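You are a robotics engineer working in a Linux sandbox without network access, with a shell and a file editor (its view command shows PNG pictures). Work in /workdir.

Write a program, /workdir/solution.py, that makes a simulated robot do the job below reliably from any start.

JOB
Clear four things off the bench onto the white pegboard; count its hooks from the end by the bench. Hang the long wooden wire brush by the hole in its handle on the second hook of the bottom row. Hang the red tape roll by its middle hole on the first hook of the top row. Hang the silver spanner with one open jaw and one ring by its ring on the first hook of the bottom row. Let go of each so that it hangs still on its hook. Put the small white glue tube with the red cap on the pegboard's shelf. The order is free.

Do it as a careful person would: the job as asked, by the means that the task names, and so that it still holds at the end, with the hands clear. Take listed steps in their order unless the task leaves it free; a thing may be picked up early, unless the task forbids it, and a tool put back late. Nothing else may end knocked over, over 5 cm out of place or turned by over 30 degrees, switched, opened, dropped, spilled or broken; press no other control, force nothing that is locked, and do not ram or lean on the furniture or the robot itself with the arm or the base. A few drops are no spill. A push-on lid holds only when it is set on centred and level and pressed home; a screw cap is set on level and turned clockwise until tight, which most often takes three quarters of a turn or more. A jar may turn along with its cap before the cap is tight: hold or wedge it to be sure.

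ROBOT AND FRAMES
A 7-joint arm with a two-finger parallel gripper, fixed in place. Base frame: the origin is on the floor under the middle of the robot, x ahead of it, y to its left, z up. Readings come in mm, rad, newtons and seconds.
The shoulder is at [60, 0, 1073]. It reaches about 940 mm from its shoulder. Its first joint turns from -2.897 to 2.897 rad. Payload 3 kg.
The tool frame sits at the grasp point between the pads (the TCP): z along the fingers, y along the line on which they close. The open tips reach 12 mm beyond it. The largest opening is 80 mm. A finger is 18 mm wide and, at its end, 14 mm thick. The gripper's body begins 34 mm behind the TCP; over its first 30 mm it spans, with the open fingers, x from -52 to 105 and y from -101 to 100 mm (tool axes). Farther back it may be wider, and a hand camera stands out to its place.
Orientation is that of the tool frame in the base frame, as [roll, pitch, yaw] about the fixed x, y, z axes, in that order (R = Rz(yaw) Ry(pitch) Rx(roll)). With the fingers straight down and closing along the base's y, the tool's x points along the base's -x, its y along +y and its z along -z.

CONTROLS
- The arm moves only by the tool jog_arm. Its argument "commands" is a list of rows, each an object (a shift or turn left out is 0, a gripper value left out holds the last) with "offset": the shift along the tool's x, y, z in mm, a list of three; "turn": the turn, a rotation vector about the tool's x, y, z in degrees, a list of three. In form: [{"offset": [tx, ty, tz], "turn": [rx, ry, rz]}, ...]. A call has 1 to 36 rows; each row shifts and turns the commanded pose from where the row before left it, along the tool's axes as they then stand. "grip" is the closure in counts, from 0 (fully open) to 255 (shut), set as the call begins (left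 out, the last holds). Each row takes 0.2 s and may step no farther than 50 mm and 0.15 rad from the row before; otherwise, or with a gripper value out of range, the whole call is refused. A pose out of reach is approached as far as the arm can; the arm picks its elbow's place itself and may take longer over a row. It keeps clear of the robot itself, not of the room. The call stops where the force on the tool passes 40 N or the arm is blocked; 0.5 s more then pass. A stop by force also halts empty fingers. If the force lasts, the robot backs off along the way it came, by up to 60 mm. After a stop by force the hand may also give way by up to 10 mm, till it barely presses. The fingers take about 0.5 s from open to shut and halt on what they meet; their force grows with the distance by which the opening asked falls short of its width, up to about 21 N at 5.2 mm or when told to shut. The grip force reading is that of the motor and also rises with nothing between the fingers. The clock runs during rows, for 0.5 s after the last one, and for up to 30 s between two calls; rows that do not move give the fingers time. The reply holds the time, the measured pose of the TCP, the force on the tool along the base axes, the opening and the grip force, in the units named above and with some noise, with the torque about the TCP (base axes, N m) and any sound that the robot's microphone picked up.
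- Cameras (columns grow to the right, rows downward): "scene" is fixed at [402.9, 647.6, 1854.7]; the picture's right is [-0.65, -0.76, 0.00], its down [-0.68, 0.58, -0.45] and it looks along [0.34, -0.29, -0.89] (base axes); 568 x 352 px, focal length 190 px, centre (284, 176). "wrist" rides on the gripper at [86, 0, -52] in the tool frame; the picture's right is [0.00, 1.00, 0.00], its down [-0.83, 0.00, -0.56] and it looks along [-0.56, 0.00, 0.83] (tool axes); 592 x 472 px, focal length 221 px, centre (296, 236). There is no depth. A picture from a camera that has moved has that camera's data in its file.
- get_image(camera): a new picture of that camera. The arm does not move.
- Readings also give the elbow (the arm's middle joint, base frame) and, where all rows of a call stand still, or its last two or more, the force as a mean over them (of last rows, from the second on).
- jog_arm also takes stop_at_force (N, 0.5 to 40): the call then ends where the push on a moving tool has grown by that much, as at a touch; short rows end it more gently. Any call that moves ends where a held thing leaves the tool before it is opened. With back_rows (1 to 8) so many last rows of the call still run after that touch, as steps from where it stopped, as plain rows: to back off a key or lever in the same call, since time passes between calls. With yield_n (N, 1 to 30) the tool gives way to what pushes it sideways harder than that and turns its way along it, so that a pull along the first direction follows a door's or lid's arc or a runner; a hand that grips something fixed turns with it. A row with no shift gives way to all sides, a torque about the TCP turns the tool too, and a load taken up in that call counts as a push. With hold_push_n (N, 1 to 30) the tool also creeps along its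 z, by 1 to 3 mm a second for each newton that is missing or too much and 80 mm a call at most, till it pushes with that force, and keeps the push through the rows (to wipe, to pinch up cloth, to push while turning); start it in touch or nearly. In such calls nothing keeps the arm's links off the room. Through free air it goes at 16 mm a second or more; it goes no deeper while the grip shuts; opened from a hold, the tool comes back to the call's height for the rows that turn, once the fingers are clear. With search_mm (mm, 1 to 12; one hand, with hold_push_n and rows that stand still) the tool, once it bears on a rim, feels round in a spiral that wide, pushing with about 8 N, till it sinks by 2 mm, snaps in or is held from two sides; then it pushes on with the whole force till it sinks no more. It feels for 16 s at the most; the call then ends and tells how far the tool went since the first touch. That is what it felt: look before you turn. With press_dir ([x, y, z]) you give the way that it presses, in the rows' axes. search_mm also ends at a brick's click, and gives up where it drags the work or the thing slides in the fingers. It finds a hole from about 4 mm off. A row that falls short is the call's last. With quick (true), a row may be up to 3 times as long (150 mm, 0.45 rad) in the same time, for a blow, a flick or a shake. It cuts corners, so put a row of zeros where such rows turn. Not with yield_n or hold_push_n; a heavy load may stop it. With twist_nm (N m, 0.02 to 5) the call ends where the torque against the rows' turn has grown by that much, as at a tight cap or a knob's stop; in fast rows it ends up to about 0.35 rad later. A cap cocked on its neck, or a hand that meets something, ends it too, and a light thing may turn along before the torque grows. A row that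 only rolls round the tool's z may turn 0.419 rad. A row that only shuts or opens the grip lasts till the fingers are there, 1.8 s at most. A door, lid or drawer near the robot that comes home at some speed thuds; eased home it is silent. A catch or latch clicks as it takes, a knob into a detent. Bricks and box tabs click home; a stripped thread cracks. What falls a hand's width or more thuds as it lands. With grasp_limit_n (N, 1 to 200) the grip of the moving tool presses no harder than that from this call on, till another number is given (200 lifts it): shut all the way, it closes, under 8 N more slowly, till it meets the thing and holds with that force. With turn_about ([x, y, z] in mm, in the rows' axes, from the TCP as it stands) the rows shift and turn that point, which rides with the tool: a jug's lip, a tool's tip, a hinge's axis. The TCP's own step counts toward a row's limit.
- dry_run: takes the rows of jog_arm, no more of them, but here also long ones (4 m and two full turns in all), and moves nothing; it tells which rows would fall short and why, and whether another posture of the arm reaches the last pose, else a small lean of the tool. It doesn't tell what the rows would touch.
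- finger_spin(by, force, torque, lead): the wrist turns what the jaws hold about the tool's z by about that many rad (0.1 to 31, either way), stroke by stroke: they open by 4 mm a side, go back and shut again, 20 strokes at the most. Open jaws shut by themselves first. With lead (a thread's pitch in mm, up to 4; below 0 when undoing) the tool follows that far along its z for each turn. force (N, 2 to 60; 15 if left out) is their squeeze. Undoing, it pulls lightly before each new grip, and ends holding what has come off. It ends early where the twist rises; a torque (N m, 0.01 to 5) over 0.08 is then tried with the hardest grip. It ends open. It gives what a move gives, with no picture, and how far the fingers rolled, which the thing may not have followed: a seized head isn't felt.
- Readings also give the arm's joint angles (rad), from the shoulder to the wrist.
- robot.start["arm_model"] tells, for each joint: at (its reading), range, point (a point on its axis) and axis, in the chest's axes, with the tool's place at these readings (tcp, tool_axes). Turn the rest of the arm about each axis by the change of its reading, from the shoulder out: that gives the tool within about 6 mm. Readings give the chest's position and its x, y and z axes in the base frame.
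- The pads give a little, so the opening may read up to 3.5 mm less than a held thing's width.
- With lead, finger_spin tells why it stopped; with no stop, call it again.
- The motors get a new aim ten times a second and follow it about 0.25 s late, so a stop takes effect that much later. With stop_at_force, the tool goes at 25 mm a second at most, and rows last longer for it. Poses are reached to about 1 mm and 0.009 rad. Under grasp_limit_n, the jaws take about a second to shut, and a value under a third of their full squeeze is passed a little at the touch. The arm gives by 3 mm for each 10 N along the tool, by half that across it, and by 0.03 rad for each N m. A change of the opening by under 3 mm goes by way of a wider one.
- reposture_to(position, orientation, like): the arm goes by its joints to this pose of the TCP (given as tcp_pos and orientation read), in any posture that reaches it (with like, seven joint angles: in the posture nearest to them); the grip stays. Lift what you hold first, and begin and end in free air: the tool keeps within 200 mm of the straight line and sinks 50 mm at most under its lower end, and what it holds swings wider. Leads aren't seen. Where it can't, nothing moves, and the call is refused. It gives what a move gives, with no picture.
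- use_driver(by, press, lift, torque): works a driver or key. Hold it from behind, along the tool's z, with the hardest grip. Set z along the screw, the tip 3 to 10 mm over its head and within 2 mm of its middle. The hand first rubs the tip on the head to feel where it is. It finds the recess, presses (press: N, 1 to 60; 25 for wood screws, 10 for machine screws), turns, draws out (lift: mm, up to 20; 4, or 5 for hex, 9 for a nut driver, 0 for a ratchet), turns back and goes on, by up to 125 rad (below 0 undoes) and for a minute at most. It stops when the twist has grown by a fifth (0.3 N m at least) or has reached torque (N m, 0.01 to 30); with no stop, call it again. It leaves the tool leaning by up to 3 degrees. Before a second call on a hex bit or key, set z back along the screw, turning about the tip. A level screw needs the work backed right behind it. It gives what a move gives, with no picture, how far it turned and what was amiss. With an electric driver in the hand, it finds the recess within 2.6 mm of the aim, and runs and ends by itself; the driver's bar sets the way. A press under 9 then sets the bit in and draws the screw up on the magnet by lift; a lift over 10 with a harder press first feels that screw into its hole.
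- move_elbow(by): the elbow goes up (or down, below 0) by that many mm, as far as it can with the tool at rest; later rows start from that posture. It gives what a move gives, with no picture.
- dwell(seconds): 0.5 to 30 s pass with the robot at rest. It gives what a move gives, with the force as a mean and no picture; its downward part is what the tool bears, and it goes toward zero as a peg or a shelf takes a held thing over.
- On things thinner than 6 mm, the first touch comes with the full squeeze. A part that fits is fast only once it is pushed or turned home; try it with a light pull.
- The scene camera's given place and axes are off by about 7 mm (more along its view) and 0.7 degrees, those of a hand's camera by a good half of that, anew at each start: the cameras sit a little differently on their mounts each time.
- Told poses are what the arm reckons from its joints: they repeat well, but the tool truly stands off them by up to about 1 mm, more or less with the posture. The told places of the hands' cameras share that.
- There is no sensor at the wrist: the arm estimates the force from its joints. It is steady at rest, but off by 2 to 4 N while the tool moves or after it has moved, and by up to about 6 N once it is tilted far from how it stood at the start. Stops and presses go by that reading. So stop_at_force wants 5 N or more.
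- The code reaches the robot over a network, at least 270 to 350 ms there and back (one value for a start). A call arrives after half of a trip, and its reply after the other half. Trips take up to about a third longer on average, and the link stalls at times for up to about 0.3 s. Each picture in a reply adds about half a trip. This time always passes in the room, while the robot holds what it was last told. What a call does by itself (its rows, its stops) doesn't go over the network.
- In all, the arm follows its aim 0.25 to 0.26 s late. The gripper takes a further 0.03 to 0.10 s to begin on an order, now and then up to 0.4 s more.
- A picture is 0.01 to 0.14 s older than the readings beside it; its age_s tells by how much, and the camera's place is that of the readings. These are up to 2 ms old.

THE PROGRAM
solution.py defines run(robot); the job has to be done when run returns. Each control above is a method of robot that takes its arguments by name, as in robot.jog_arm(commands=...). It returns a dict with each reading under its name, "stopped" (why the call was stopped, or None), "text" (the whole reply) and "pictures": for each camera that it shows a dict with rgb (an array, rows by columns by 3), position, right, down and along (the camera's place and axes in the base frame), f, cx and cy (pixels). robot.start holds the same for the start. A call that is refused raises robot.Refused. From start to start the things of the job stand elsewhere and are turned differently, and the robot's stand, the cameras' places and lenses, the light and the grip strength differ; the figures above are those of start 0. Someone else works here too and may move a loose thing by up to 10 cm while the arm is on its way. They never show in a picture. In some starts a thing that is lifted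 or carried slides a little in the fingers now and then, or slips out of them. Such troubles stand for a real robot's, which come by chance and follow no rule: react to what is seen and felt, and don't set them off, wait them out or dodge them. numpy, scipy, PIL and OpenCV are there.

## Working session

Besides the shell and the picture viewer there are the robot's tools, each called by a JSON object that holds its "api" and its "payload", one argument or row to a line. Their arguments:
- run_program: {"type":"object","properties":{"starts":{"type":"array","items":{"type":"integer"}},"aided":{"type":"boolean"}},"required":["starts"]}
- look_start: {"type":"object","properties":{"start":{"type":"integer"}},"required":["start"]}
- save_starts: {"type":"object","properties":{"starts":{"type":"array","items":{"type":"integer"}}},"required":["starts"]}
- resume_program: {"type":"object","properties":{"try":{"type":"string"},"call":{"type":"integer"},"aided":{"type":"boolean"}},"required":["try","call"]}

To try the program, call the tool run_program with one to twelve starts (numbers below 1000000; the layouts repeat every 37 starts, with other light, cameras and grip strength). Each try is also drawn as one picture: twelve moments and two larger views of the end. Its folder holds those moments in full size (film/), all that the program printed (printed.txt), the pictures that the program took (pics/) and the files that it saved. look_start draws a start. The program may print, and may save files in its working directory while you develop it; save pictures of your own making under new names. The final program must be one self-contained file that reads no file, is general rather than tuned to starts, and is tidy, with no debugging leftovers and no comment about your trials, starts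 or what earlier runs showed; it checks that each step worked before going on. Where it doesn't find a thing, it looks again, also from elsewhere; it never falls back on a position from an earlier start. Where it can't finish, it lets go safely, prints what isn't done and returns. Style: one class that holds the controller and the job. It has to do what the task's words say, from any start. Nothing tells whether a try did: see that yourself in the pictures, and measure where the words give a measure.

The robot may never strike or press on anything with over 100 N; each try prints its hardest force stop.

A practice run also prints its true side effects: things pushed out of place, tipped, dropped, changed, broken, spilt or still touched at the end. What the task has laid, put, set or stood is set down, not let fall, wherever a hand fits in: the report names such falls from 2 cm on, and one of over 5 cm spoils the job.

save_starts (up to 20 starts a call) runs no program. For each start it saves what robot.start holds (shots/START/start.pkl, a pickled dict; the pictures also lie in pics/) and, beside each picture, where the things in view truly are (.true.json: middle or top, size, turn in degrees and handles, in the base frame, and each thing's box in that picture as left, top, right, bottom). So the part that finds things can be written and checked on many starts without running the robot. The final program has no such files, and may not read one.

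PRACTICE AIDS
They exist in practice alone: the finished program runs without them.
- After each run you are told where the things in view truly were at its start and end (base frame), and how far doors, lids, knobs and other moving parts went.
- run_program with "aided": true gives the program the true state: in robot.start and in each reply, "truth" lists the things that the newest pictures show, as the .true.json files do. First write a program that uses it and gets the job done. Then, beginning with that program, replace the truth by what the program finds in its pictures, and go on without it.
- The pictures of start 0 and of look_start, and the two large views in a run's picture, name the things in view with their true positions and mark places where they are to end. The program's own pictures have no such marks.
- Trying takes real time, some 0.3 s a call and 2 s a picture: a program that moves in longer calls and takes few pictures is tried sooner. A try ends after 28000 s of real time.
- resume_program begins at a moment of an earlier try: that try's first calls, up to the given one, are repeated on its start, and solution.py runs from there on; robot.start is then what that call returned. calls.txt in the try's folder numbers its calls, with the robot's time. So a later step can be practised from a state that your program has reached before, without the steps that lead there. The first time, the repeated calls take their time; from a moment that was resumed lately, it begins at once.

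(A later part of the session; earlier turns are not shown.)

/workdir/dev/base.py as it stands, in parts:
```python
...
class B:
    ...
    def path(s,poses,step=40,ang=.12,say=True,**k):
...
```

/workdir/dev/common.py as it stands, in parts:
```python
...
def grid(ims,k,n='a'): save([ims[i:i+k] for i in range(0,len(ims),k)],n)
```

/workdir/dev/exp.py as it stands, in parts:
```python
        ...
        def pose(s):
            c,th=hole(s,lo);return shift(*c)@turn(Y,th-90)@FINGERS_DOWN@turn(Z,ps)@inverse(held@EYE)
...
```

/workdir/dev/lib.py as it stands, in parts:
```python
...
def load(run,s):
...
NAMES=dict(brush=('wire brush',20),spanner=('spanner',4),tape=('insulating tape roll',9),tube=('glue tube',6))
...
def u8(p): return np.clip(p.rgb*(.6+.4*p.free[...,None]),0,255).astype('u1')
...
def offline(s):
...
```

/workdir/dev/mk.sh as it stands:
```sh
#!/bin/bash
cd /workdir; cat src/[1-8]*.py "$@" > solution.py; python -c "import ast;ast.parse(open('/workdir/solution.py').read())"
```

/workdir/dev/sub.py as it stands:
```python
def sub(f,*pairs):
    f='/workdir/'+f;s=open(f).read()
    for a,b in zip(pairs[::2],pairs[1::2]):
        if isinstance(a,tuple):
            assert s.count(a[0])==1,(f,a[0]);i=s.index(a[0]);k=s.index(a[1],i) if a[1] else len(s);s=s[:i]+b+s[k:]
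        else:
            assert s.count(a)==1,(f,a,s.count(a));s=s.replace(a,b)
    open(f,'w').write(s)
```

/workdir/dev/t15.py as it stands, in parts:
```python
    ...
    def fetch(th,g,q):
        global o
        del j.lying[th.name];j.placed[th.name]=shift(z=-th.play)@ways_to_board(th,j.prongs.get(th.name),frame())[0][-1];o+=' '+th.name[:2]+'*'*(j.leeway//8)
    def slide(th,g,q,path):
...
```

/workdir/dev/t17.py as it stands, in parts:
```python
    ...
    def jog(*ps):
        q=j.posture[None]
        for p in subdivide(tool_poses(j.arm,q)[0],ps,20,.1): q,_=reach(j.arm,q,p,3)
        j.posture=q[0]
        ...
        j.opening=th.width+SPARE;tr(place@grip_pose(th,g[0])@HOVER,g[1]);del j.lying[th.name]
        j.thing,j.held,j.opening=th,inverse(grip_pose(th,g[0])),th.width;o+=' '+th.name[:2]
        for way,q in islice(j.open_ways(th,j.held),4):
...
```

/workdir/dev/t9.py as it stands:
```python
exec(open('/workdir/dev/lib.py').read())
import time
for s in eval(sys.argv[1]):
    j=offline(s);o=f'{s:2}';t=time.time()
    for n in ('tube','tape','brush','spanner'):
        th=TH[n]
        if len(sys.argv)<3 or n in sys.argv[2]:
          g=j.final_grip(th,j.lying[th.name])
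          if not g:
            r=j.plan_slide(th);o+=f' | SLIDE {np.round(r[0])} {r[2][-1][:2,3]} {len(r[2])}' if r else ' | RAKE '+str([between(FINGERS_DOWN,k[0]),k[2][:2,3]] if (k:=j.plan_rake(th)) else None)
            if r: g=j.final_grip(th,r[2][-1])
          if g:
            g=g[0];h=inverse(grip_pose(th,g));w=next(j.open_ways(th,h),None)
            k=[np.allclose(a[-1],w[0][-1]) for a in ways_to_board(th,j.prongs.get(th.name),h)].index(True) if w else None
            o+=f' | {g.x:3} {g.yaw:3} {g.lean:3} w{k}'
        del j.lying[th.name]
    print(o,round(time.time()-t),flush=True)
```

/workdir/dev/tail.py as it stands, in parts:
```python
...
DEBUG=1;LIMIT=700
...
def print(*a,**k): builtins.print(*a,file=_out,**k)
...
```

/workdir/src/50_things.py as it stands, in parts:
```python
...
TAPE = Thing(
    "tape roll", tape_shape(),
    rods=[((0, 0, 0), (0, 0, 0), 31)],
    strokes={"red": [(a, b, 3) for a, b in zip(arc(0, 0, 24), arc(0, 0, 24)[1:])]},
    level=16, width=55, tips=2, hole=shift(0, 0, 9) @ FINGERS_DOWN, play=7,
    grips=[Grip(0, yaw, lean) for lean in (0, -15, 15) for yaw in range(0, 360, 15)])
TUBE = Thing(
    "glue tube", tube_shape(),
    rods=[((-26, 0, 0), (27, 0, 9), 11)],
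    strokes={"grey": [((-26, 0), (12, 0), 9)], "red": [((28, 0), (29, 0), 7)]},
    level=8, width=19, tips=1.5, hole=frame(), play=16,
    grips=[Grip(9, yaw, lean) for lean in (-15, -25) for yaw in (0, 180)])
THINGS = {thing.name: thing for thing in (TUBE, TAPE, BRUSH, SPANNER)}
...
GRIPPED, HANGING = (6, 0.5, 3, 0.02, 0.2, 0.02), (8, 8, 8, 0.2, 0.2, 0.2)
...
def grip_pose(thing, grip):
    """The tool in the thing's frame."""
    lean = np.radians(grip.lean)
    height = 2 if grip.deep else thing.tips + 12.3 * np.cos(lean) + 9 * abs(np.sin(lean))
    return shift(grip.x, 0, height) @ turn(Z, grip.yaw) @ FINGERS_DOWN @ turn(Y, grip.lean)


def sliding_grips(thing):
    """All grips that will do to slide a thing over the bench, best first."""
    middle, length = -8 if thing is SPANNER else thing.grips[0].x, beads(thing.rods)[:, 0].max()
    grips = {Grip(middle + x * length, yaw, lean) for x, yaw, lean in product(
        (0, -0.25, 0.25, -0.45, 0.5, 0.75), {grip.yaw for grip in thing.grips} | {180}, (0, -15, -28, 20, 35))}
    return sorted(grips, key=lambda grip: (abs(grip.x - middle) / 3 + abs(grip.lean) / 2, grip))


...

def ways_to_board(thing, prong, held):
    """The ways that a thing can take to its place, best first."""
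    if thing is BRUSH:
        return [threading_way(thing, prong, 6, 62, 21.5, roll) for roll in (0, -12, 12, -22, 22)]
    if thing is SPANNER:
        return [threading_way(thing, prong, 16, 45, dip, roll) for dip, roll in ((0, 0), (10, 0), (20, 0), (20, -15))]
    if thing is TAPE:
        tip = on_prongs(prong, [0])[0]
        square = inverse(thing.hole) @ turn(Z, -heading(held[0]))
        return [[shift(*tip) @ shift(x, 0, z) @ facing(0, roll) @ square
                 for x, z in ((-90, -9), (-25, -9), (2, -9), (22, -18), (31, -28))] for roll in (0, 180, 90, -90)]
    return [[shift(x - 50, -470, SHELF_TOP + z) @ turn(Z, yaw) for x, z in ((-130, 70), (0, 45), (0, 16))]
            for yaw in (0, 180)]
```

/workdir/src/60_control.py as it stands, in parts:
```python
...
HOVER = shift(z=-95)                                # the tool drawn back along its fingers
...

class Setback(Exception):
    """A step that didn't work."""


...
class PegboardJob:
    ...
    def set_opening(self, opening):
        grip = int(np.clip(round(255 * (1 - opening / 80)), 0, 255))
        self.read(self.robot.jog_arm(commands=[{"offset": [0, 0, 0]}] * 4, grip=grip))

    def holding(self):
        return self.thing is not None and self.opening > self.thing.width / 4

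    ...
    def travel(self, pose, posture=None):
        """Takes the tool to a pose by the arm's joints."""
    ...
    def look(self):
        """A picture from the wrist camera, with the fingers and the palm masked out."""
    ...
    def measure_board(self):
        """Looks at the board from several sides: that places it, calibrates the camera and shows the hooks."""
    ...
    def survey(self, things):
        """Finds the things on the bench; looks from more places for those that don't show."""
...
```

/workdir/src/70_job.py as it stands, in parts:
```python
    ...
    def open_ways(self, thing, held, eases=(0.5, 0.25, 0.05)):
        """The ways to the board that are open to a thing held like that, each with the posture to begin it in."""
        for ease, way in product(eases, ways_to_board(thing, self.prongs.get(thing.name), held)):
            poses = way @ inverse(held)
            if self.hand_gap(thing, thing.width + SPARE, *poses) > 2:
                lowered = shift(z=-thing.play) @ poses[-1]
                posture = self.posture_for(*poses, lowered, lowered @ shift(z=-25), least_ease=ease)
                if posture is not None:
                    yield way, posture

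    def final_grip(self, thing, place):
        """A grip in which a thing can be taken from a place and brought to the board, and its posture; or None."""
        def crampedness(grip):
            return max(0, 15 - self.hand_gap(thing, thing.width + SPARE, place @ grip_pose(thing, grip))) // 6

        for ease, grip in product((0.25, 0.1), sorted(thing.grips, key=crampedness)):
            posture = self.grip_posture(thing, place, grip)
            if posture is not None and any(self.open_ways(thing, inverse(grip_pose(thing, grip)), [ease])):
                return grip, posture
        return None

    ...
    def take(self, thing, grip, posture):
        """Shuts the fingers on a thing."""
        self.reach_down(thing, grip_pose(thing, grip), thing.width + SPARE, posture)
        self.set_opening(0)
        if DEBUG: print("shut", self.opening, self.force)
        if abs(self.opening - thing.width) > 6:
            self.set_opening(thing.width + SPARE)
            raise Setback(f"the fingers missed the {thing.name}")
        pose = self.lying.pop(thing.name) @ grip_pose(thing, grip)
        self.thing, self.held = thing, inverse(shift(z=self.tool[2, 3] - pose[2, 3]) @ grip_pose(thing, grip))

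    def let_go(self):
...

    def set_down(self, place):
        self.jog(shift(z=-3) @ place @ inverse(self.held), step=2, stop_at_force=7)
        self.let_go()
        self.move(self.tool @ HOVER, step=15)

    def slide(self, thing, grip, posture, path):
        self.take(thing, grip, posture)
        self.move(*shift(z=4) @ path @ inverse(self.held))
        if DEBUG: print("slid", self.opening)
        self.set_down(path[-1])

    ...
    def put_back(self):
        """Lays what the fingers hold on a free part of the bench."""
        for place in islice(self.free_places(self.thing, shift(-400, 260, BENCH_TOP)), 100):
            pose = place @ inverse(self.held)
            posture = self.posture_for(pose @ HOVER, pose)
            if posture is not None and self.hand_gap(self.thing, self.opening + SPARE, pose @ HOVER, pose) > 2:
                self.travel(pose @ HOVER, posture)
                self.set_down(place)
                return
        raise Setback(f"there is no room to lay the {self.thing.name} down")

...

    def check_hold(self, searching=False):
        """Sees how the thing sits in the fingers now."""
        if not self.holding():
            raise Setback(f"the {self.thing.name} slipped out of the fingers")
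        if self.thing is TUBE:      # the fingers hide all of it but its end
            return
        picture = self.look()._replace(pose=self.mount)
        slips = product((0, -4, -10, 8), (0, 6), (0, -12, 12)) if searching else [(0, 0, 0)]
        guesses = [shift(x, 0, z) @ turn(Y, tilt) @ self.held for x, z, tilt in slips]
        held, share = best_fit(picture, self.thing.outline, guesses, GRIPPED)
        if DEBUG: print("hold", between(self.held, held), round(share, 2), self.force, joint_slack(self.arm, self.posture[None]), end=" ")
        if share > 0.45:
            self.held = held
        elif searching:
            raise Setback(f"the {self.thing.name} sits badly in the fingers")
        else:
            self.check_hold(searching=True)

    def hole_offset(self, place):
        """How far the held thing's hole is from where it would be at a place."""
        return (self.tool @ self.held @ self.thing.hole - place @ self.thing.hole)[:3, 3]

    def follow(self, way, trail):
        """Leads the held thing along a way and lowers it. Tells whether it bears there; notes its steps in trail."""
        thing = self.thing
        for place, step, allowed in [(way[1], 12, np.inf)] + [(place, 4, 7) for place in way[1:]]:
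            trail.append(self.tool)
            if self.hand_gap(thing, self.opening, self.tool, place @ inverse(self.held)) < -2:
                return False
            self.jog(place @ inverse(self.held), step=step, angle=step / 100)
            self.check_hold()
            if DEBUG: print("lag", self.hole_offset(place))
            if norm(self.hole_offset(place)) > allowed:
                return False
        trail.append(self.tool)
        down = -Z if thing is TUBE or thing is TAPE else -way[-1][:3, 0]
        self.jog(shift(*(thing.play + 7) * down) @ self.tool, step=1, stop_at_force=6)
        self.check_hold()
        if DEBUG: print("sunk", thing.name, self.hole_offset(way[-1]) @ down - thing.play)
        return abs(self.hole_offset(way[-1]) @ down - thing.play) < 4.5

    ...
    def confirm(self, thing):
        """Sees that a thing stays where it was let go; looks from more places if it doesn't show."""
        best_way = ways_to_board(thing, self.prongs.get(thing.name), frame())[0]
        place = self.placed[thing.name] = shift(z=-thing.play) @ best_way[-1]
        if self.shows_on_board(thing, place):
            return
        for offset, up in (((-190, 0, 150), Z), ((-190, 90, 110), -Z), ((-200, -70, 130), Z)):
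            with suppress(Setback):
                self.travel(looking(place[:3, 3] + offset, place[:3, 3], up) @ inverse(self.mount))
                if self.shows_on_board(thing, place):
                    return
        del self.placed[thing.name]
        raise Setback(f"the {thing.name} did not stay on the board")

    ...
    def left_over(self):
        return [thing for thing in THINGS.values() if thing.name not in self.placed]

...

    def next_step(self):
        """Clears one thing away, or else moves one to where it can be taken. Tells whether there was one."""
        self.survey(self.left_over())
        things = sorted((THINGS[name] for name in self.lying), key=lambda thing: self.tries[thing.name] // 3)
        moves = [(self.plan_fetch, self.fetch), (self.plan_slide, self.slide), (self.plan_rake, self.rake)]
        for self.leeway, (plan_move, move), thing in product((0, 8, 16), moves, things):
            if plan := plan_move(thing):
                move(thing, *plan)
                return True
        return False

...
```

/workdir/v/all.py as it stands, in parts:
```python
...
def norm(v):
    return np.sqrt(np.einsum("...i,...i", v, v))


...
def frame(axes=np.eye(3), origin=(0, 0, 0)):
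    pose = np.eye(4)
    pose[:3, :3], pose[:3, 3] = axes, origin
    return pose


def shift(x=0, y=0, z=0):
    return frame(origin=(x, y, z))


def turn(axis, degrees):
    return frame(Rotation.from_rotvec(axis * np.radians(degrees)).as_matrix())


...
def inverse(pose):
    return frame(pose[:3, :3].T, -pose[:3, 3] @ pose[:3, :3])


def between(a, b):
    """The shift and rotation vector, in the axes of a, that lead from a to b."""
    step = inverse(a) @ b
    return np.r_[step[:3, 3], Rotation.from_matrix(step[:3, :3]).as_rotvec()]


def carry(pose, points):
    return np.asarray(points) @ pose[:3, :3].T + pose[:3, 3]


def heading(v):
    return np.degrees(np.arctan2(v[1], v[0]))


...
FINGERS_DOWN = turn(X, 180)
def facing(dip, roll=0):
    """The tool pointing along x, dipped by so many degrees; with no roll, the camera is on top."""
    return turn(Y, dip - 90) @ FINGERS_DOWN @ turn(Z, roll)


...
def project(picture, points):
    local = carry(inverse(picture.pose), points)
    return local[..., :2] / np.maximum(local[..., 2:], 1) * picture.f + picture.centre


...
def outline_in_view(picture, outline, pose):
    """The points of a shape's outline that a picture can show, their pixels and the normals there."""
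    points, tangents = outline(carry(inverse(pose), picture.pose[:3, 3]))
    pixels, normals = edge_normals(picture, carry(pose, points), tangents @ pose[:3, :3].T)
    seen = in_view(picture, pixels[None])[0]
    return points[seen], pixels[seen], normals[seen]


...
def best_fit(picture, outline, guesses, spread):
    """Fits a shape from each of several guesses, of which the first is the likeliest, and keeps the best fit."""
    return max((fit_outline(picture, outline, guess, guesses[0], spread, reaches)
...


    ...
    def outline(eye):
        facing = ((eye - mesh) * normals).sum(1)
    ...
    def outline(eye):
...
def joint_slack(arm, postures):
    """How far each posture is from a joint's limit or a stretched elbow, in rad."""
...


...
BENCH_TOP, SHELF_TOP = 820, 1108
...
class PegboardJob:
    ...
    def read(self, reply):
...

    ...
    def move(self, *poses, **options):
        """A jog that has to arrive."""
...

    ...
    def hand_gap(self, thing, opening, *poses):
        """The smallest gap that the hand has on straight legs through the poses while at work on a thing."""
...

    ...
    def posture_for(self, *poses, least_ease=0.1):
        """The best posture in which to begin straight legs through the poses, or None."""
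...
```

```bash
cd /workdir && cat > dev/h.py <<'E'
# h.py run start k1,k2..  : in-hand fits
exec(open('/workdir/dev/lib.py').read())
L=load(int(sys.argv[1]),int(sys.argv[2]));ims=[]
for k in eval(sys.argv[3]):
    o=L['log'][k];o2=L['log'][min(k+1,L['n']-1)];p=L['pic'](k);im=u8(p)
    if o['thing']:
        th=THINGS[o['thing']];pose=L['base']@o['tool']@o2['held']
        for q in project(p,carry(pose,th.outline(carry(inverse(pose),p.pose[:3,3]))[0])): cv2.circle(im,tuple(np.clip(q+.5,-9,999).astype(int).tolist()),0,(0,255,0),-1)
        t=[x for x in (o['truth'] or []) if th.name in x['name']]
        print(k,o['opening'],'true',t and carry(inverse(o['tool']),t[0]['centre']),'fit',carry(o2['held'],(0,0,[v[1] for v in NAMES.values() if th.name in v[0]][0])))
    ims.append(im[:430,100:492])
grid(ims,4)
E
python dev/h.py 21 26 '(55,56,57,43)'
```

```text
55 53.2 true [ 2.12  0.16 13.2 ] fit [-5.19 -9.18  6.32]
56 53.2 true [ 1.43  0.02 12.26] fit [-5.19 -9.18  6.32]
57 53.2 true [ 1.43  0.02 12.26] fit [-5.19 -9.18  6.32]
```

View /workdir/v/a.png

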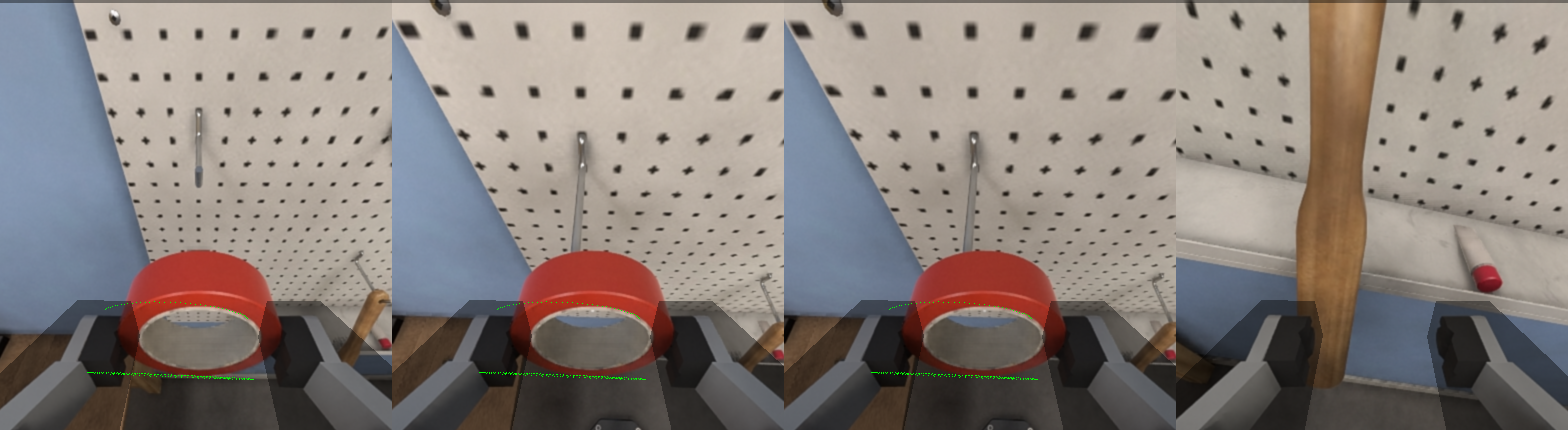

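```bash
cd /workdir && python - <<'E'
exec(open('dev/sub.py').read())
sub('src/50_things.py','def ways_to_board(thing, prong, held):','def ways_to_board(thing, prong):',
'''        square = inverse(thing.hole) @ turn(Z, -heading(held[0]))
''','','facing(0, roll) @ square','facing(0, roll) @ inverse(thing.hole)',
'''def sliding_grips(thing):''','''def held_pose(thing, grip):
    """The thing in the tool frame. The round tape roll counts as unturned in any grip."""
    return inverse(grip_pose(thing, grip._replace(yaw=0) if thing is TAPE else grip))


def sliding_grips(thing):''')
sub('src/70_job.py','self.prongs.get(thing.name), held))','self.prongs.get(thing.name)))','self.prongs.get(thing.name), frame())','self.prongs.get(thing.name))',
'self.open_ways(thing, inverse(grip_pose(thing, grip)), [ease])','self.open_ways(thing, held_pose(thing, grip), [ease])',
'''        pose = self.lying.pop(thing.name) @ grip_pose(thing, grip)
        self.thing, self.held = thing, inverse(shift(z=self.tool[2, 3] - pose[2, 3]) @ grip_pose(thing, grip))
''','''        del self.lying[thing.name]
        self.thing, self.held = thing, held_pose(thing, grip)
''',
'''    def set_down(self, place):
        self.jog(shift(z=-3) @ place @ inverse(self.held), step=2, stop_at_force=7)''','''    def set_down(self, pose):
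        self.jog(shift(z=-3) @ pose, step=2, stop_at_force=7)''',
'''        self.move(*shift(z=4) @ path @ inverse(self.held))''','''        self.move(*shift(z=4) @ path @ grip_pose(thing, grip))''',
'self.set_down(path[-1])','self.set_down(path[-1] @ grip_pose(thing, grip))','                self.set_down(place)','                self.set_down(pose)',
'''        return abs(self.hole_offset(way[-1]) @ down - thing.play) < 4.5''','''        return -max(4.5, 0.8 * thing.play) < self.hole_offset(way[-1]) @ down - thing.play < 4.5''')
for f in ('dev/t15.py','dev/t9.py'):
    s=open(f).read().replace('j.prongs.get(th.name),frame())','j.prongs.get(th.name))').replace('j.prongs.get(th.name),h)','j.prongs.get(th.name))').replace('inverse(grip_pose(th,g))','held_pose(th,g)');open(f,'w').write(s)
sub('dev/t17.py','inverse(grip_pose(th,g[0]))','held_pose(th,g[0])')
E
cat > /tmp/a.py <<'E'
exec(open('/workdir/dev/lib.py').read())
L=load(21,26)
for k in (55,56):
    p=L['pic'](k)._replace(pose=L['mount']);h=L['log'][55]['held'];h=h@turn(Z,heading(h[0]));print(between(FINGERS_DOWN,inverse(h)))
    for x,z,t in product((0,-4),(0,6),(0,-12,12)):
        q,s=best_fit(p,TAPE.outline,[h,shift(x,0,z)@turn(Y,t)@h][::1],GRIPPED);print(round(s,2),carry(q,(0,0,9)),end='')
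    print()
E
python /tmp/a.py | sed 's/  */ /g'
```

```text
[ -0. 0. -16.1 0. -0.26 0. ]
0.38 [1.71 0.06 7.09]0.38 [ 6.53 -0.42 7.02]0.42 [-3.74 -0.12 8.09]0.38 [1.71 0.06 7.09]0.79 [ 1.08 0.04 12.9 ]0.38 [1.71 0.06 7.09]0.49 [-7.03 0.51 8.43]0.38 [1.71 0.06 7.09]0.49 [-1.46 -0.52 6.57]0.38 [ 3.65 0.39 10.9 ]0.44 [4.74 0.89 9.43]0.49 [-17.64 0.26 18.07]
[ -0. 0. -16.1 0. -0.26 0. ]
0.29 [ 1.13 -0.09 7.8 ]0.37 [ 6.91 -0.03 6.7 ]0.37 [-3.47 0.04 8.43]0.37 [ 4.16 0.41 10.57]0.76 [ 0.8 0.11 13.36]0.29 [ 1.13 -0.09 7.8 ]0.41 [-9.18 0.14 11.54]0.32 [ 6.64 -0.39 6.21]0.35 [-4.48 0.24 8.81]0.35 [-1.1 -0.44 11.61]0.76 [ 0.79 0.12 13.37]0.47 [-17.75 0.27 18.14]
```

```bash
cd /workdir && cat > dev/shares.py <<'E'
import re,glob,sys,numpy as np,collections
D=collections.defaultdict(list)
for r in sys.argv[1:]:
  for f in glob.glob(f'/workdir/runs/{int(r):03d}_*/out.txt'):
    th=None
    for m in re.finditer(r'take (\w+)|hold \[[^\]]*\] ([\d.]+)|still (\w+) ([\d.]+)|shows (\w+)[a-z ]* ([\d.]+)|(tube|roll|brush|spanner) ([\d.]+)/([\d.]+) ([\d.]+)/([\d.]+)|red (\d+)|sunk (\w+)[a-z ]* (-?[\d.]+)',open(f).read()):
        g=m.groups()
        if g[0]: th=g[0]
        elif g[1]: D['hold '+th].append(float(g[1]))
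        elif g[2]: D['still '+g[2]].append(float(g[3]))
        elif g[4]: D['shows '+g[4]].append(float(g[5]))
        elif g[6]:
            a,b,c,d=map(float,g[7:11]);D['spot '+g[6]].append(a+b);D['flip '+g[6]].append(3*a+b-3*c-d)
        elif g[11]: D['red'].append(int(g[11]))
        else: D['sunk '+g[12]].append(float(g[13]))
for k in sorted(D): v=np.sort(D[k]);print(k,len(v),v[:6].round(2),np.median(v).round(2),v[-1].round(2))
E
python dev/shares.py 21
```

```text
flip brush 27 [0.4  0.4  0.41 0.42 0.43 0.44] 0.47 0.78
flip roll 22 [-0. -0. -0. -0.  0.  0.] 0.0 0.04
flip spanner 50 [0.24 0.25 0.26 0.28 0.3  0.3 ] 0.49 0.71
flip tube 8 [1.61 1.61 1.75 1.8  2.01 2.17] 1.91 2.28
hold spanner 112 [0.55 0.61 0.61 0.62 0.64 0.64] 0.78 0.84
hold tape 59 [0.4  0.41 0.59 0.63 0.71 0.73] 0.77 0.83
hold wire 112 [0.83 0.85 0.85 0.86 0.86 0.86] 0.92 0.97
red 8 [280 336 340 345 346 377] 345.5 450
shows spanner 8 [0.73 0.74 0.75 0.75 0.77 0.77] 0.76 0.78
shows tape 8 [0.7  0.7  0.71 0.72 0.73 0.76] 0.72 0.79
shows wire 9 [0.35 0.9  0.97 0.97 0.97 0.97] 0.97 0.98
spot brush 27 [1.32 1.34 1.35 1.36 1.36 1.36] 1.39 1.63
spot roll 22 [1.41 1.45 1.47 1.48 1.48 1.5 ] 1.53 1.6
spot spanner 50 [1.34 1.35 1.44 1.45 1.46 1.47] 1.65 1.75
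spot tube 8 [1.66 1.67 1.67 1.68 1.69 1.71] 1.68 1.82
still glue 16 [0.61 0.63 0.64 0.64 0.67 0.67] 0.71 0.85
still span 40 [0.56 0.59 0.62 0.62 0.64 0.65] 0.7 0.77
still tape 22 [0.63 0.66 0.68 0.69 0.7  0.71] 0.72 0.79
still wire 22 [0.65 0.65 0.66 0.68 0.71 0.73] 0.8 0.91
sunk glue 8 [-3.47 -2.15 -0.33 -0.22 -0.12 -0.11] -0.17 0.39
sunk spanner 8 [-1.1  -0.7  -0.56 -0.51 -0.45 -0.4 ] -0.48 0.5
sunk tape 8 [-0.24  0.39  0.78  0.92  0.98  0.98] 0.95 1.28
sunk wire 8 [-0.41 -0.34 -0.2  -0.07  0.11  0.13] 0.02 0.17
```

```bash
cd /workdir && python - <<'E'
exec(open('dev/sub.py').read())
sub('src/70_job.py',('    def check_hold(self','    def hole_offset'),'''    def check_hold(self):
        """Sees how the thing sits in the fingers now."""
        if not self.holding():
            raise Setback(f"the {self.thing.name} slipped out of the fingers")
        if self.thing is TUBE:      # the fingers hide all of it but its end
            return
        picture = self.look()._replace(pose=self.mount)
        held, share = best_fit(picture, self.thing.outline, [self.held], GRIPPED)
        if share < 0.58:
            held, share = best_fit(picture, self.thing.outline, SLIPS @ self.held, GRIPPED)
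        if DEBUG: print("hold", between(self.held, held), round(share, 2), self.force, joint_slack(self.arm, self.posture[None]), end=" ")
        if share < 0.48:
            raise Setback(f"the {self.thing.name} sits badly in the fingers")
        self.held = held

''','self.check_hold(searching=True)','self.check_hold()',
('    def next_step(self',None),'''    def stand_back(self):
        """Takes the hand away from the board, lets all come to rest and sees that it is still in place."""
        self.set_opening(0)
        self.travel(OVERVIEW)
        self.read(self.robot.dwell(seconds=5))
        for name in list(self.placed):
            self.confirm(THINGS[name])

    def next_step(self):
        """Clears one thing away, or else moves one to where it can be taken. Tells whether there was one."""
        self.survey(self.left_over())
        things = sorted((THINGS[name] for name in self.lying), key=lambda thing: self.tries[thing.name] // 3)
        moves = [(self.plan_fetch, self.fetch), (self.plan_slide, self.slide), (self.plan_rake, self.rake)]
        for self.leeway, (plan_move, move), thing in product((0, 8, 16), moves, things):
            if plan := plan_move(thing):
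                move(thing, *plan)
                return True
        for thing in self.left_over():      # what is gone from the bench may have been left on the board
            if self.tries[thing.name] and thing.name not in self.lying:
                with suppress(Setback):
                    self.confirm(thing)
        return False

    def recover(self):
        """Gets the hand off the bench and empty."""
        self.read(self.robot.dwell(seconds=1))
        if self.tool[2, 3] < BENCH_TOP + 70:
            self.jog(self.tool @ HOVER, step=15)
        if self.holding():
            self.put_back()
        self.thing = None

    def clear_bench(self):
        idle = 0
        for _ in range(20):
            try:
                self.recover()
                if self.left_over() and idle < 2:
                    idle = 0 if self.next_step() else idle + 1
                else:
                    self.stand_back()
                    return
            except Setback as setback:
                print(f"Setback: {setback}")
        self.recover()

    def run(self):
        try:
            self.measure_board()
            self.clear_bench()
        except Setback as setback:
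            print(f"Gave up: {setback}")
        for thing in self.left_over():
            print(f"Not done: the {thing.name} is not on the pegboard.")
''')
sub('src/60_control.py','''

class Setback''','''SLIPS = np.array([shift(x, 0, z) @ turn(Y, tilt)    # how a thing may have moved in the fingers
                  for x, z, tilt in product((0, -5, 5, -11, 11), (0, 5, -3), (0, -8, 8, -18, 18))])
OVERVIEW = shift(-220, -250, 1420) @ facing(42, 180)


class Setback''')
E
cat > /tmp/a.py <<'E'
exec(open('/workdir/dev/lib.py').read())
for d in sorted(glob.glob('runs/01[89]_*')+glob.glob('runs/02[01]_*')):
    L=pickle.load(open(d+'/log.pkl','rb'));seen={}
    for o in L['log']:
        if o['why'] in('survey','check_place'):
            for t in o['truth'] or []:
                if t['name'] in [v[0] for v in NAMES.values()]:
                    c=carry(L['base'],t['centre']).round();l=seen.setdefault(t['name'][:4],[])
                    if c[2]<900 and (not l or norm(c-l[-1][0])>8): l.append((c,t.get('yaw'),t.get('tilt')))
    for k,l in seen.items():
        if len(l)>1+(k=='span'): print(d[5:],k,' '.join(f'({c[0]:.0f},{c[1]:.0f},{c[2]-820:.0f} t{t})' for c,y,t in l[:7]))
E
python /tmp/a.py
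```

```text
018_start0 insu (-322,353,9 t0) (-373,379,9 t0) (-270,343,9 t0)
018_start0 span (-98,302,4 t1) (-200,192,4 t1) (-201,136,2 t0)
018_start2 wire (-510,383,20 t0) (-400,239,20 t0)
018_start2 glue (-337,371,6 t9) (-339,342,6 t9) (-375,330,6 t9)
018_start26 insu (-171,399,9 t0) (-221,390,9 t0) (-74,270,12 t7)
018_start27 wire (-698,269,20 t0) (-401,238,20 t0) (-433,163,20 t0) (-399,242,20 t0) (-402,275,20 t0) (-401,242,20 t0)
018_start27 glue (-476,339,6 t9) (-466,279,6 t171)
018_start6 wire (-550,230,20 t0) (-399,240,20 t0) (-171,177,-800 t0)
018_start6 insu (-239,311,9 t0) (-298,254,9 t0)
019_start0 span (-98,302,4 t1) (-144,250,4 t1) (-202,138,2 t0) (-453,457,4 t1) (-473,385,4 t1) (-502,139,2 t0) (-392,241,4 t1)
019_start24 span (-30,187,4 t1) (-109,187,4 t1) (-200,139,2 t0) (-401,241,4 t1) (-382,137,2 t0) (-403,240,4 t1) (-381,139,2 t0)
019_start26 insu (-171,399,9 t0) (-220,389,9 t0) (-399,242,9 t0) (-401,230,9 t0)
019_start26 span (-99,283,4 t1) (-200,138,2 t0) (-180,187,3 t0) (-202,138,2 t0) (-396,239,4 t1) (-376,157,4 t1) (-381,138,2 t0)
019_start26 glue (-320,143,6 t9) (-253,142,6 t171)
019_start5 span (-42,370,4 t1) (-90,392,4 t1) (-200,136,2 t0) (-388,239,4 t1) (-382,137,2 t0)
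020_start27 span (-136,225,4 t1) (-200,154,2 t0) (-200,138,2 t0)
020_start7 insu (-233,381,9 t0) (-220,339,9 t0)
021_start23 span (-85,312,4 t1) (-86,246,4 t1) (-198,192,4 t1) (-201,138,2 t0)
021_start26 wire (-526,184,20 t0) (-400,241,20 t0)
021_start26 insu (-171,400,9 t0) (-220,389,9 t0) (-415,232,9 t0)
021_start3 span (-252,241,4 t1) (-229,218,4 t1) (-200,136,2 t0)
021_start5 span (-41,370,4 t1) (-87,386,4 t1) (-261,138,2 t0)
021_start8 wire (-575,254,20 t0) (-399,241,20 t0)
```

```bash
cd /workdir && cat > /tmp/a.py <<'E'
exec(open('/workdir/dev/lib.py').read())
L=load(21,9);k=[i for i,o in enumerate(L['log']) if o['thing']=='spanner'][0];p=L['pic'](k)._replace(pose=OVERVIEW@L['mount'])
for n,pl in L['placed'].items(): print(n,len(outline_in_view(p,THINGS[n].outline,pl)[0]),len(THINGS[n].outline(carry(inverse(pl),p.pose[:3,3]))[0]),project(p,pl[:3,3]))
for s in (0,26,8,24):
    j=offline(s);j.placed=L['placed'];print(j.hand_gap(None,0,OVERVIEW),j.posture_for(OVERVIEW))
E
python /tmp/a.py; dev/mk.sh dev/tail.py
```

```text
glue tube 159 159 [149.53  57.25]
tape roll 244 244 [447.32 352.85]
wire brush 197 245 [226.81  80.54]
spanner 288 288 [429.24 138.9 ]
129.54362046906593 [-0.07 -0.59 -0.05  2.08  0.08  0.82 -0.15]
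129.54362046906593 [ 0.09 -1.17 -0.04  2.35 -0.09  1.12  0.06]
129.54362046906593 [ 0.4  -0.91  0.1   2.24 -0.32  1.06  0.54]
129.54362046906593 [-0.47 -0.4  -0.41  1.89 -0.08  0.79 -0.11]
```

{"api": "run_program", "payload": {
  "starts": [2,11,13,14,15,16,29,30,31,63],
  "aided": true
}}

```text
start 2: the program ran to its end; ended at 630 s after 377 calls; force stops 0; side effects: none; picture: runs/024_start2/film.png
truly, at the start (base frame, mm): wire brush middle [200.0, 628.0, 840.0], turned -78.0 degrees; bottom second pegboard hook top [659.0, -86.0, 1303.0], turned -90.0 degrees; insulating tape roll middle [456.0, 613.0, 829.0], turned -179.0 degrees; top left pegboard hook top [653.0, 168.0, 1507.0], turned -90.0 degrees; spanner middle [591.0, 631.0, 824.0], turned -139.0 degrees; bottom left pegboard hook top [676.0, 168.0, 1302.0], turned -90.0 degrees; glue tube middle [373.0, 615.0, 826.0], turned -11.0 degrees; pegboard shelf top [660.0, -200.0, 1108.0], turned -90.0 degrees
truly, at the end (base frame, mm): wire brush middle [611.0, -92.0, 1181.0], turned -170.0 degrees; bottom second pegboard hook top [659.0, -86.0, 1303.0], turned -90.0 degrees; insulating tape roll middle [646.0, 168.0, 1489.0], turned 98.0 degrees; top left pegboard hook top [653.0, 168.0, 1507.0], turned -90.0 degrees; spanner middle [674.0, 179.0, 1220.0], turned -161.0 degrees; bottom left pegboard hook top [676.0, 168.0, 1302.0], turned -90.0 degrees; glue tube middle [655.0, -226.0, 1114.0], turned 0.0 degrees; pegboard shelf top [660.0, -200.0, 1108.0], turned -90.0 degrees
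truly, parts that move: magnifier lens turns from 0 (shut) to 55 (open) degrees: 0 at the start, 0 to 0 on the way, 0 at the end; stripper handle turns from 0 (shut) to 22 (open) degrees: -0 at the start, -0 to -0 on the way, -0 at the end

start 11: the program ran to its end; ended at 647 s after 392 calls; force stops 0; side effects: none; picture: runs/024_start11/film.png
truly, at the start (base frame, mm): wire brush middle [198.0, 558.0, 840.0], turned -50.0 degrees; bottom second pegboard hook top [709.0, -136.0, 1303.0], turned -90.0 degrees; insulating tape roll middle [487.0, 464.0, 829.0], turned -121.0 degrees; top left pegboard hook top [703.0, 118.0, 1507.0], turned -90.0 degrees; spanner middle [710.0, 409.0, 824.0], turned -38.0 degrees; bottom left pegboard hook top [726.0, 118.0, 1302.0], turned -90.0 degrees; glue tube middle [412.0, 589.0, 826.0], turned -145.0 degrees; pegboard shelf top [710.0, -250.0, 1108.0], turned -90.0 degrees
truly, at the end (base frame, mm): wire brush middle [661.0, -136.0, 1181.0], turned -179.0 degrees; bottom second pegboard hook top [709.0, -136.0, 1303.0], turned -90.0 degrees; insulating tape roll middle [695.0, 118.0, 1489.0], turned -93.0 degrees; top left pegboard hook top [703.0, 118.0, 1507.0], turned -90.0 degrees; spanner middle [722.0, 128.0, 1220.0], turned -159.0 degrees; bottom left pegboard hook top [726.0, 118.0, 1302.0], turned -90.0 degrees; glue tube middle [710.0, -276.0, 1114.0], turned 180.0 degrees; pegboard shelf top [710.0, -250.0, 1108.0], turned -90.0 degrees
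truly, parts that move: magnifier lens turns from 0 (shut) to 55 (open) degrees: 0 at the start, 0 to 0 on the way, 0 at the end

start 13: the program ran to its end; ended at 589 s after 364 calls; force stops 0; side effects: none; picture: runs/024_start13/film.png
truly, at the start (base frame, mm): wire brush middle [123.0, 398.0, 840.0], turned 151.0 degrees; bottom second pegboard hook top [709.0, -136.0, 1303.0], turned -90.0 degrees; insulating tape roll middle [604.0, 489.0, 829.0], turned 26.0 degrees; top left pegboard hook top [703.0, 118.0, 1507.0], turned -90.0 degrees; spanner middle [459.0, 589.0, 824.0], turned -174.0 degrees; bottom left pegboard hook top [726.0, 118.0, 1302.0], turned -90.0 degrees; glue tube middle [112.0, 575.0, 826.0], turned 151.0 degrees; pegboard shelf top [710.0, -250.0, 1108.0], turned -90.0 degrees
truly, at the end (base frame, mm): wire brush middle [661.0, -138.0, 1181.0], turned -176.0 degrees; bottom second pegboard hook top [709.0, -136.0, 1303.0], turned -90.0 degrees; insulating tape roll middle [695.0, 118.0, 1489.0], turned 79.0 degrees; top left pegboard hook top [703.0, 118.0, 1507.0], turned -90.0 degrees; spanner middle [722.0, 128.0, 1220.0], turned -163.0 degrees; bottom left pegboard hook top [726.0, 118.0, 1302.0], turned -90.0 degrees; glue tube middle [712.0, -276.0, 1114.0], turned 180.0 degrees; pegboard shelf top [710.0, -250.0, 1108.0], turned -90.0 degrees
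truly, parts that move: magnifier lens turns from 0 (shut) to 55 (open) degrees: 0 at the start, 0 to 0 on the way, 0 at the end

start 14: the program ran to its end; ended at 593 s after 347 calls; force stops 0; side effects: none; picture: runs/024_start14/film.png
truly, at the start (base frame, mm): wire brush middle [99.0, 634.0, 840.0], turned 138.0 degrees; bottom second pegboard hook top [659.0, -36.0, 1303.0], turned -90.0 degrees; insulating tape roll middle [436.0, 574.0, 829.0], turned -64.0 degrees; top left pegboard hook top [653.0, 218.0, 1507.0], turned -90.0 degrees; spanner middle [498.0, 468.0, 824.0], turned -16.0 degrees; bottom left pegboard hook top [676.0, 218.0, 1302.0], turned -90.0 degrees; glue tube middle [391.0, 668.0, 826.0], turned 171.0 degrees; pegboard shelf top [660.0, -150.0, 1108.0], turned -90.0 degrees
truly, at the end (base frame, mm): wire brush middle [611.0, -38.0, 1181.0], turned -179.0 degrees; bottom second pegboard hook top [659.0, -36.0, 1303.0], turned -90.0 degrees; insulating tape roll middle [645.0, 218.0, 1489.0], turned -91.0 degrees; top left pegboard hook top [653.0, 218.0, 1507.0], turned -90.0 degrees; spanner middle [673.0, 229.0, 1220.0], turned -164.0 degrees; bottom left pegboard hook top [676.0, 218.0, 1302.0], turned -90.0 degrees; glue tube middle [670.0, -176.0, 1114.0], turned -180.0 degrees; pegboard shelf top [660.0, -150.0, 1108.0], turned -90.0 degrees

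start 15: the program ran to its end; ended at 539 s after 330 calls; force stops 0; side effects: none; picture: runs/024_start15/film.png
truly, at the start (base frame, mm): wire brush middle [329.0, 467.0, 840.0], turned -56.0 degrees; bottom second pegboard hook top [709.0, -136.0, 1303.0], turned -90.0 degrees; insulating tape roll middle [521.0, 558.0, 829.0], turned -2.0 degrees; top left pegboard hook top [703.0, 118.0, 1507.0], turned -90.0 degrees; spanner middle [696.0, 387.0, 824.0], turned -168.0 degrees; bottom left pegboard hook top [726.0, 118.0, 1302.0], turned -90.0 degrees; glue tube middle [196.0, 524.0, 826.0], turned 115.0 degrees; pegboard shelf top [710.0, -250.0, 1108.0], turned -90.0 degrees
truly, at the end (base frame, mm): wire brush middle [661.0, -143.0, 1181.0], turned -170.0 degrees; bottom second pegboard hook top [709.0, -136.0, 1303.0], turned -90.0 degrees; insulating tape roll middle [697.0, 118.0, 1488.0], turned 91.0 degrees; top left pegboard hook top [703.0, 118.0, 1507.0], turned -90.0 degrees; spanner middle [723.0, 129.0, 1220.0], turned -166.0 degrees; bottom left pegboard hook top [726.0, 118.0, 1302.0], turned -90.0 degrees; glue tube middle [713.0, -276.0, 1114.0], turned 180.0 degrees; pegboard shelf top [710.0, -250.0, 1108.0], turned -90.0 degrees
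truly, parts that move: magnifier lens turns from 0 (shut) to 55 (open) degrees: 0 at the start, 0 to 0 on the way, 0 at the end; motor sprocket turns from 0 (shut) to 360 (open) degrees: 0 at the start, 0 to 0 on the way, 0 at the end

start 16: the program ran to its end; ended at 520 s after 296 calls; force stops 0; side effects: none; picture: runs/024_start16/film.png
truly, at the start (base frame, mm): wire brush middle [187.0, 546.0, 840.0], turned 92.0 degrees; bottom second pegboard hook top [659.0, -86.0, 1303.0], turned -90.0 degrees; insulating tape roll middle [400.0, 527.0, 829.0], turned 150.0 degrees; top left pegboard hook top [653.0, 168.0, 1507.0], turned -90.0 degrees; spanner middle [504.0, 491.0, 824.0], turned 101.0 degrees; bottom left pegboard hook top [676.0, 168.0, 1302.0], turned -90.0 degrees; glue tube middle [84.0, 603.0, 826.0], turned -155.0 degrees; pegboard shelf top [660.0, -200.0, 1108.0], turned -90.0 degrees
truly, at the end (base frame, mm): wire brush middle [611.0, -87.0, 1181.0], turned -179.0 degrees; bottom second pegboard hook top [659.0, -86.0, 1303.0], turned -90.0 degrees; insulating tape roll middle [646.0, 168.0, 1488.0], turned 92.0 degrees; top left pegboard hook top [653.0, 168.0, 1507.0], turned -90.0 degrees; spanner middle [671.0, 179.0, 1220.0], turned -166.0 degrees; bottom left pegboard hook top [676.0, 168.0, 1302.0], turned -90.0 degrees; glue tube middle [657.0, -226.0, 1114.0], turned -180.0 degrees; pegboard shelf top [660.0, -200.0, 1108.0], turned -90.0 degrees

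start 29: the program ran to its end; ended at 643 s after 388 calls; force stops 0; side effects: none; picture: runs/024_start29/film.png
truly, at the start (base frame, mm): wire brush middle [148.0, 578.0, 840.0], turned -105.0 degrees; bottom second pegboard hook top [709.0, -86.0, 1303.0], turned -90.0 degrees; insulating tape roll middle [557.0, 628.0, 829.0], turned 87.0 degrees; top left pegboard hook top [703.0, 168.0, 1507.0], turned -90.0 degrees; spanner middle [687.0, 501.0, 824.0], turned 125.0 degrees; bottom left pegboard hook top [726.0, 168.0, 1302.0], turned -90.0 degrees; glue tube middle [377.0, 497.0, 826.0], turned 28.0 degrees; pegboard shelf top [710.0, -200.0, 1108.0], turned -90.0 degrees
truly, at the end (base frame, mm): wire brush middle [661.0, -86.0, 1181.0], turned -180.0 degrees; bottom second pegboard hook top [709.0, -86.0, 1303.0], turned -90.0 degrees; insulating tape roll middle [695.0, 168.0, 1489.0], turned -91.0 degrees; top left pegboard hook top [703.0, 168.0, 1507.0], turned -90.0 degrees; spanner middle [723.0, 179.0, 1220.0], turned -164.0 degrees; bottom left pegboard hook top [726.0, 168.0, 1302.0], turned -90.0 degrees; glue tube middle [707.0, -225.0, 1114.0], turned -180.0 degrees; pegboard shelf top [710.0, -200.0, 1108.0], turned -90.0 degrees
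truly, parts that move: magnifier lens turns from 0 (shut) to 55 (open) degrees: 0 at the start, 0 to 0 on the way, 0 at the end

start 30: the program ran to its end; ended at 524 s after 312 calls; force stops 1, the hardest at 40 N; side effects: none; picture: runs/024_start30/film.png
truly, at the start (base frame, mm): wire brush middle [212.0, 596.0, 840.0], turned 156.0 degrees; bottom second pegboard hook top [559.0, 64.0, 1303.0], turned -90.0 degrees; insulating tape roll middle [156.0, 777.0, 829.0], turned -179.0 degrees; top left pegboard hook top [553.0, 318.0, 1507.0], turned -90.0 degrees; spanner middle [510.0, 611.0, 824.0], turned 143.0 degrees; bottom left pegboard hook top [576.0, 318.0, 1302.0], turned -90.0 degrees; glue tube middle [-11.0, 732.0, 826.0], turned -174.0 degrees; pegboard shelf top [560.0, -50.0, 1108.0], turned -90.0 degrees
truly, at the end (base frame, mm): wire brush middle [511.0, 71.0, 1181.0], turned 170.0 degrees; bottom second pegboard hook top [559.0, 64.0, 1303.0], turned -90.0 degrees; insulating tape roll middle [546.0, 318.0, 1489.0], turned 101.0 degrees; top left pegboard hook top [553.0, 318.0, 1507.0], turned -90.0 degrees; spanner middle [572.0, 329.0, 1220.0], turned -167.0 degrees; bottom left pegboard hook top [576.0, 318.0, 1302.0], turned -90.0 degrees; glue tube middle [557.0, -76.0, 1114.0], turned -180.0 degrees; pegboard shelf top [560.0, -50.0, 1108.0], turned -90.0 degrees
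truly, parts that move: magnifier lens turns from 0 (shut) to 55 (open) degrees: 0 at the start, 0 to 0 on the way, 0 at the end

start 31: the program ran to its end; ended at 771 s after 427 calls; force stops 0; side effects: glue tube on the floor; picture: runs/024_start31/film.png
truly, at the start (base frame, mm): wire brush middle [508.0, 313.0, 840.0], turned -67.0 degrees; bottom second pegboard hook top [441.0, -562.0, 1303.0], turned -135.0 degrees; insulating tape roll middle [779.0, 93.0, 829.0], turned -16.0 degrees; top left pegboard hook top [616.0, -378.0, 1507.0], turned -135.0 degrees; spanner middle [890.0, -97.0, 824.0], turned -162.0 degrees; bottom left pegboard hook top [632.0, -394.0, 1302.0], turned -135.0 degrees; glue tube middle [713.0, 119.0, 826.0], turned 45.0 degrees; pegboard shelf top [361.0, -644.0, 1108.0], turned -135.0 degrees
truly, at the end (base frame, mm): wire brush middle [406.0, -529.0, 1181.0], turned 136.0 degrees; bottom second pegboard hook top [441.0, -562.0, 1303.0], turned -135.0 degrees; top left pegboard hook top [616.0, -378.0, 1507.0], turned -135.0 degrees; spanner middle [636.0, -384.0, 1220.0], turned 153.0 degrees; bottom left pegboard hook top [632.0, -394.0, 1302.0], turned -135.0 degrees; pegboard shelf top [361.0, -644.0, 1108.0], turned -135.0 degrees
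truly, parts that move: magnifier lens turns from 0 (shut) to 55 (open) degrees: 0 at the start, 0 to 0 on the way, 0 at the end; stripper handle turns from 0 (shut) to 22 (open) degrees: -0 at the start, -0 to -0 on the way, -0 at the end

start 63: the program ran to its end; ended at 606 s after 353 calls; force stops 0; side effects: none; picture: runs/024_start63/film.png
truly, at the start (base frame, mm): wire brush middle [33.0, 428.0, 840.0], turned 28.0 degrees; bottom second pegboard hook top [509.0, -86.0, 1303.0], turned -90.0 degrees; insulating tape roll middle [388.0, 644.0, 829.0], turned -3.0 degrees; top left pegboard hook top [503.0, 168.0, 1507.0], turned -90.0 degrees; spanner middle [460.0, 528.0, 824.0], turned -80.0 degrees; bottom left pegboard hook top [526.0, 168.0, 1302.0], turned -90.0 degrees; glue tube middle [239.0, 388.0, 826.0], turned 160.0 degrees; pegboard shelf top [510.0, -200.0, 1108.0], turned -90.0 degrees
truly, at the end (base frame, mm): wire brush middle [461.0, -92.0, 1181.0], turned -170.0 degrees; bottom second pegboard hook top [509.0, -86.0, 1303.0], turned -90.0 degrees; insulating tape roll middle [495.0, 168.0, 1489.0], turned 91.0 degrees; top left pegboard hook top [503.0, 168.0, 1507.0], turned -90.0 degrees; spanner middle [523.0, 179.0, 1220.0], turned -171.0 degrees; bottom left pegboard hook top [526.0, 168.0, 1302.0], turned -90.0 degrees; glue tube middle [503.0, -225.0, 1114.0], turned 0.0 degrees; pegboard shelf top [510.0, -200.0, 1108.0], turned -90.0 degrees
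truly, parts that move: magnifier lens turns from 0 (shut) to 55 (open) degrees: 0 at the start, 0 to 0 on the way, 0 at the end
```

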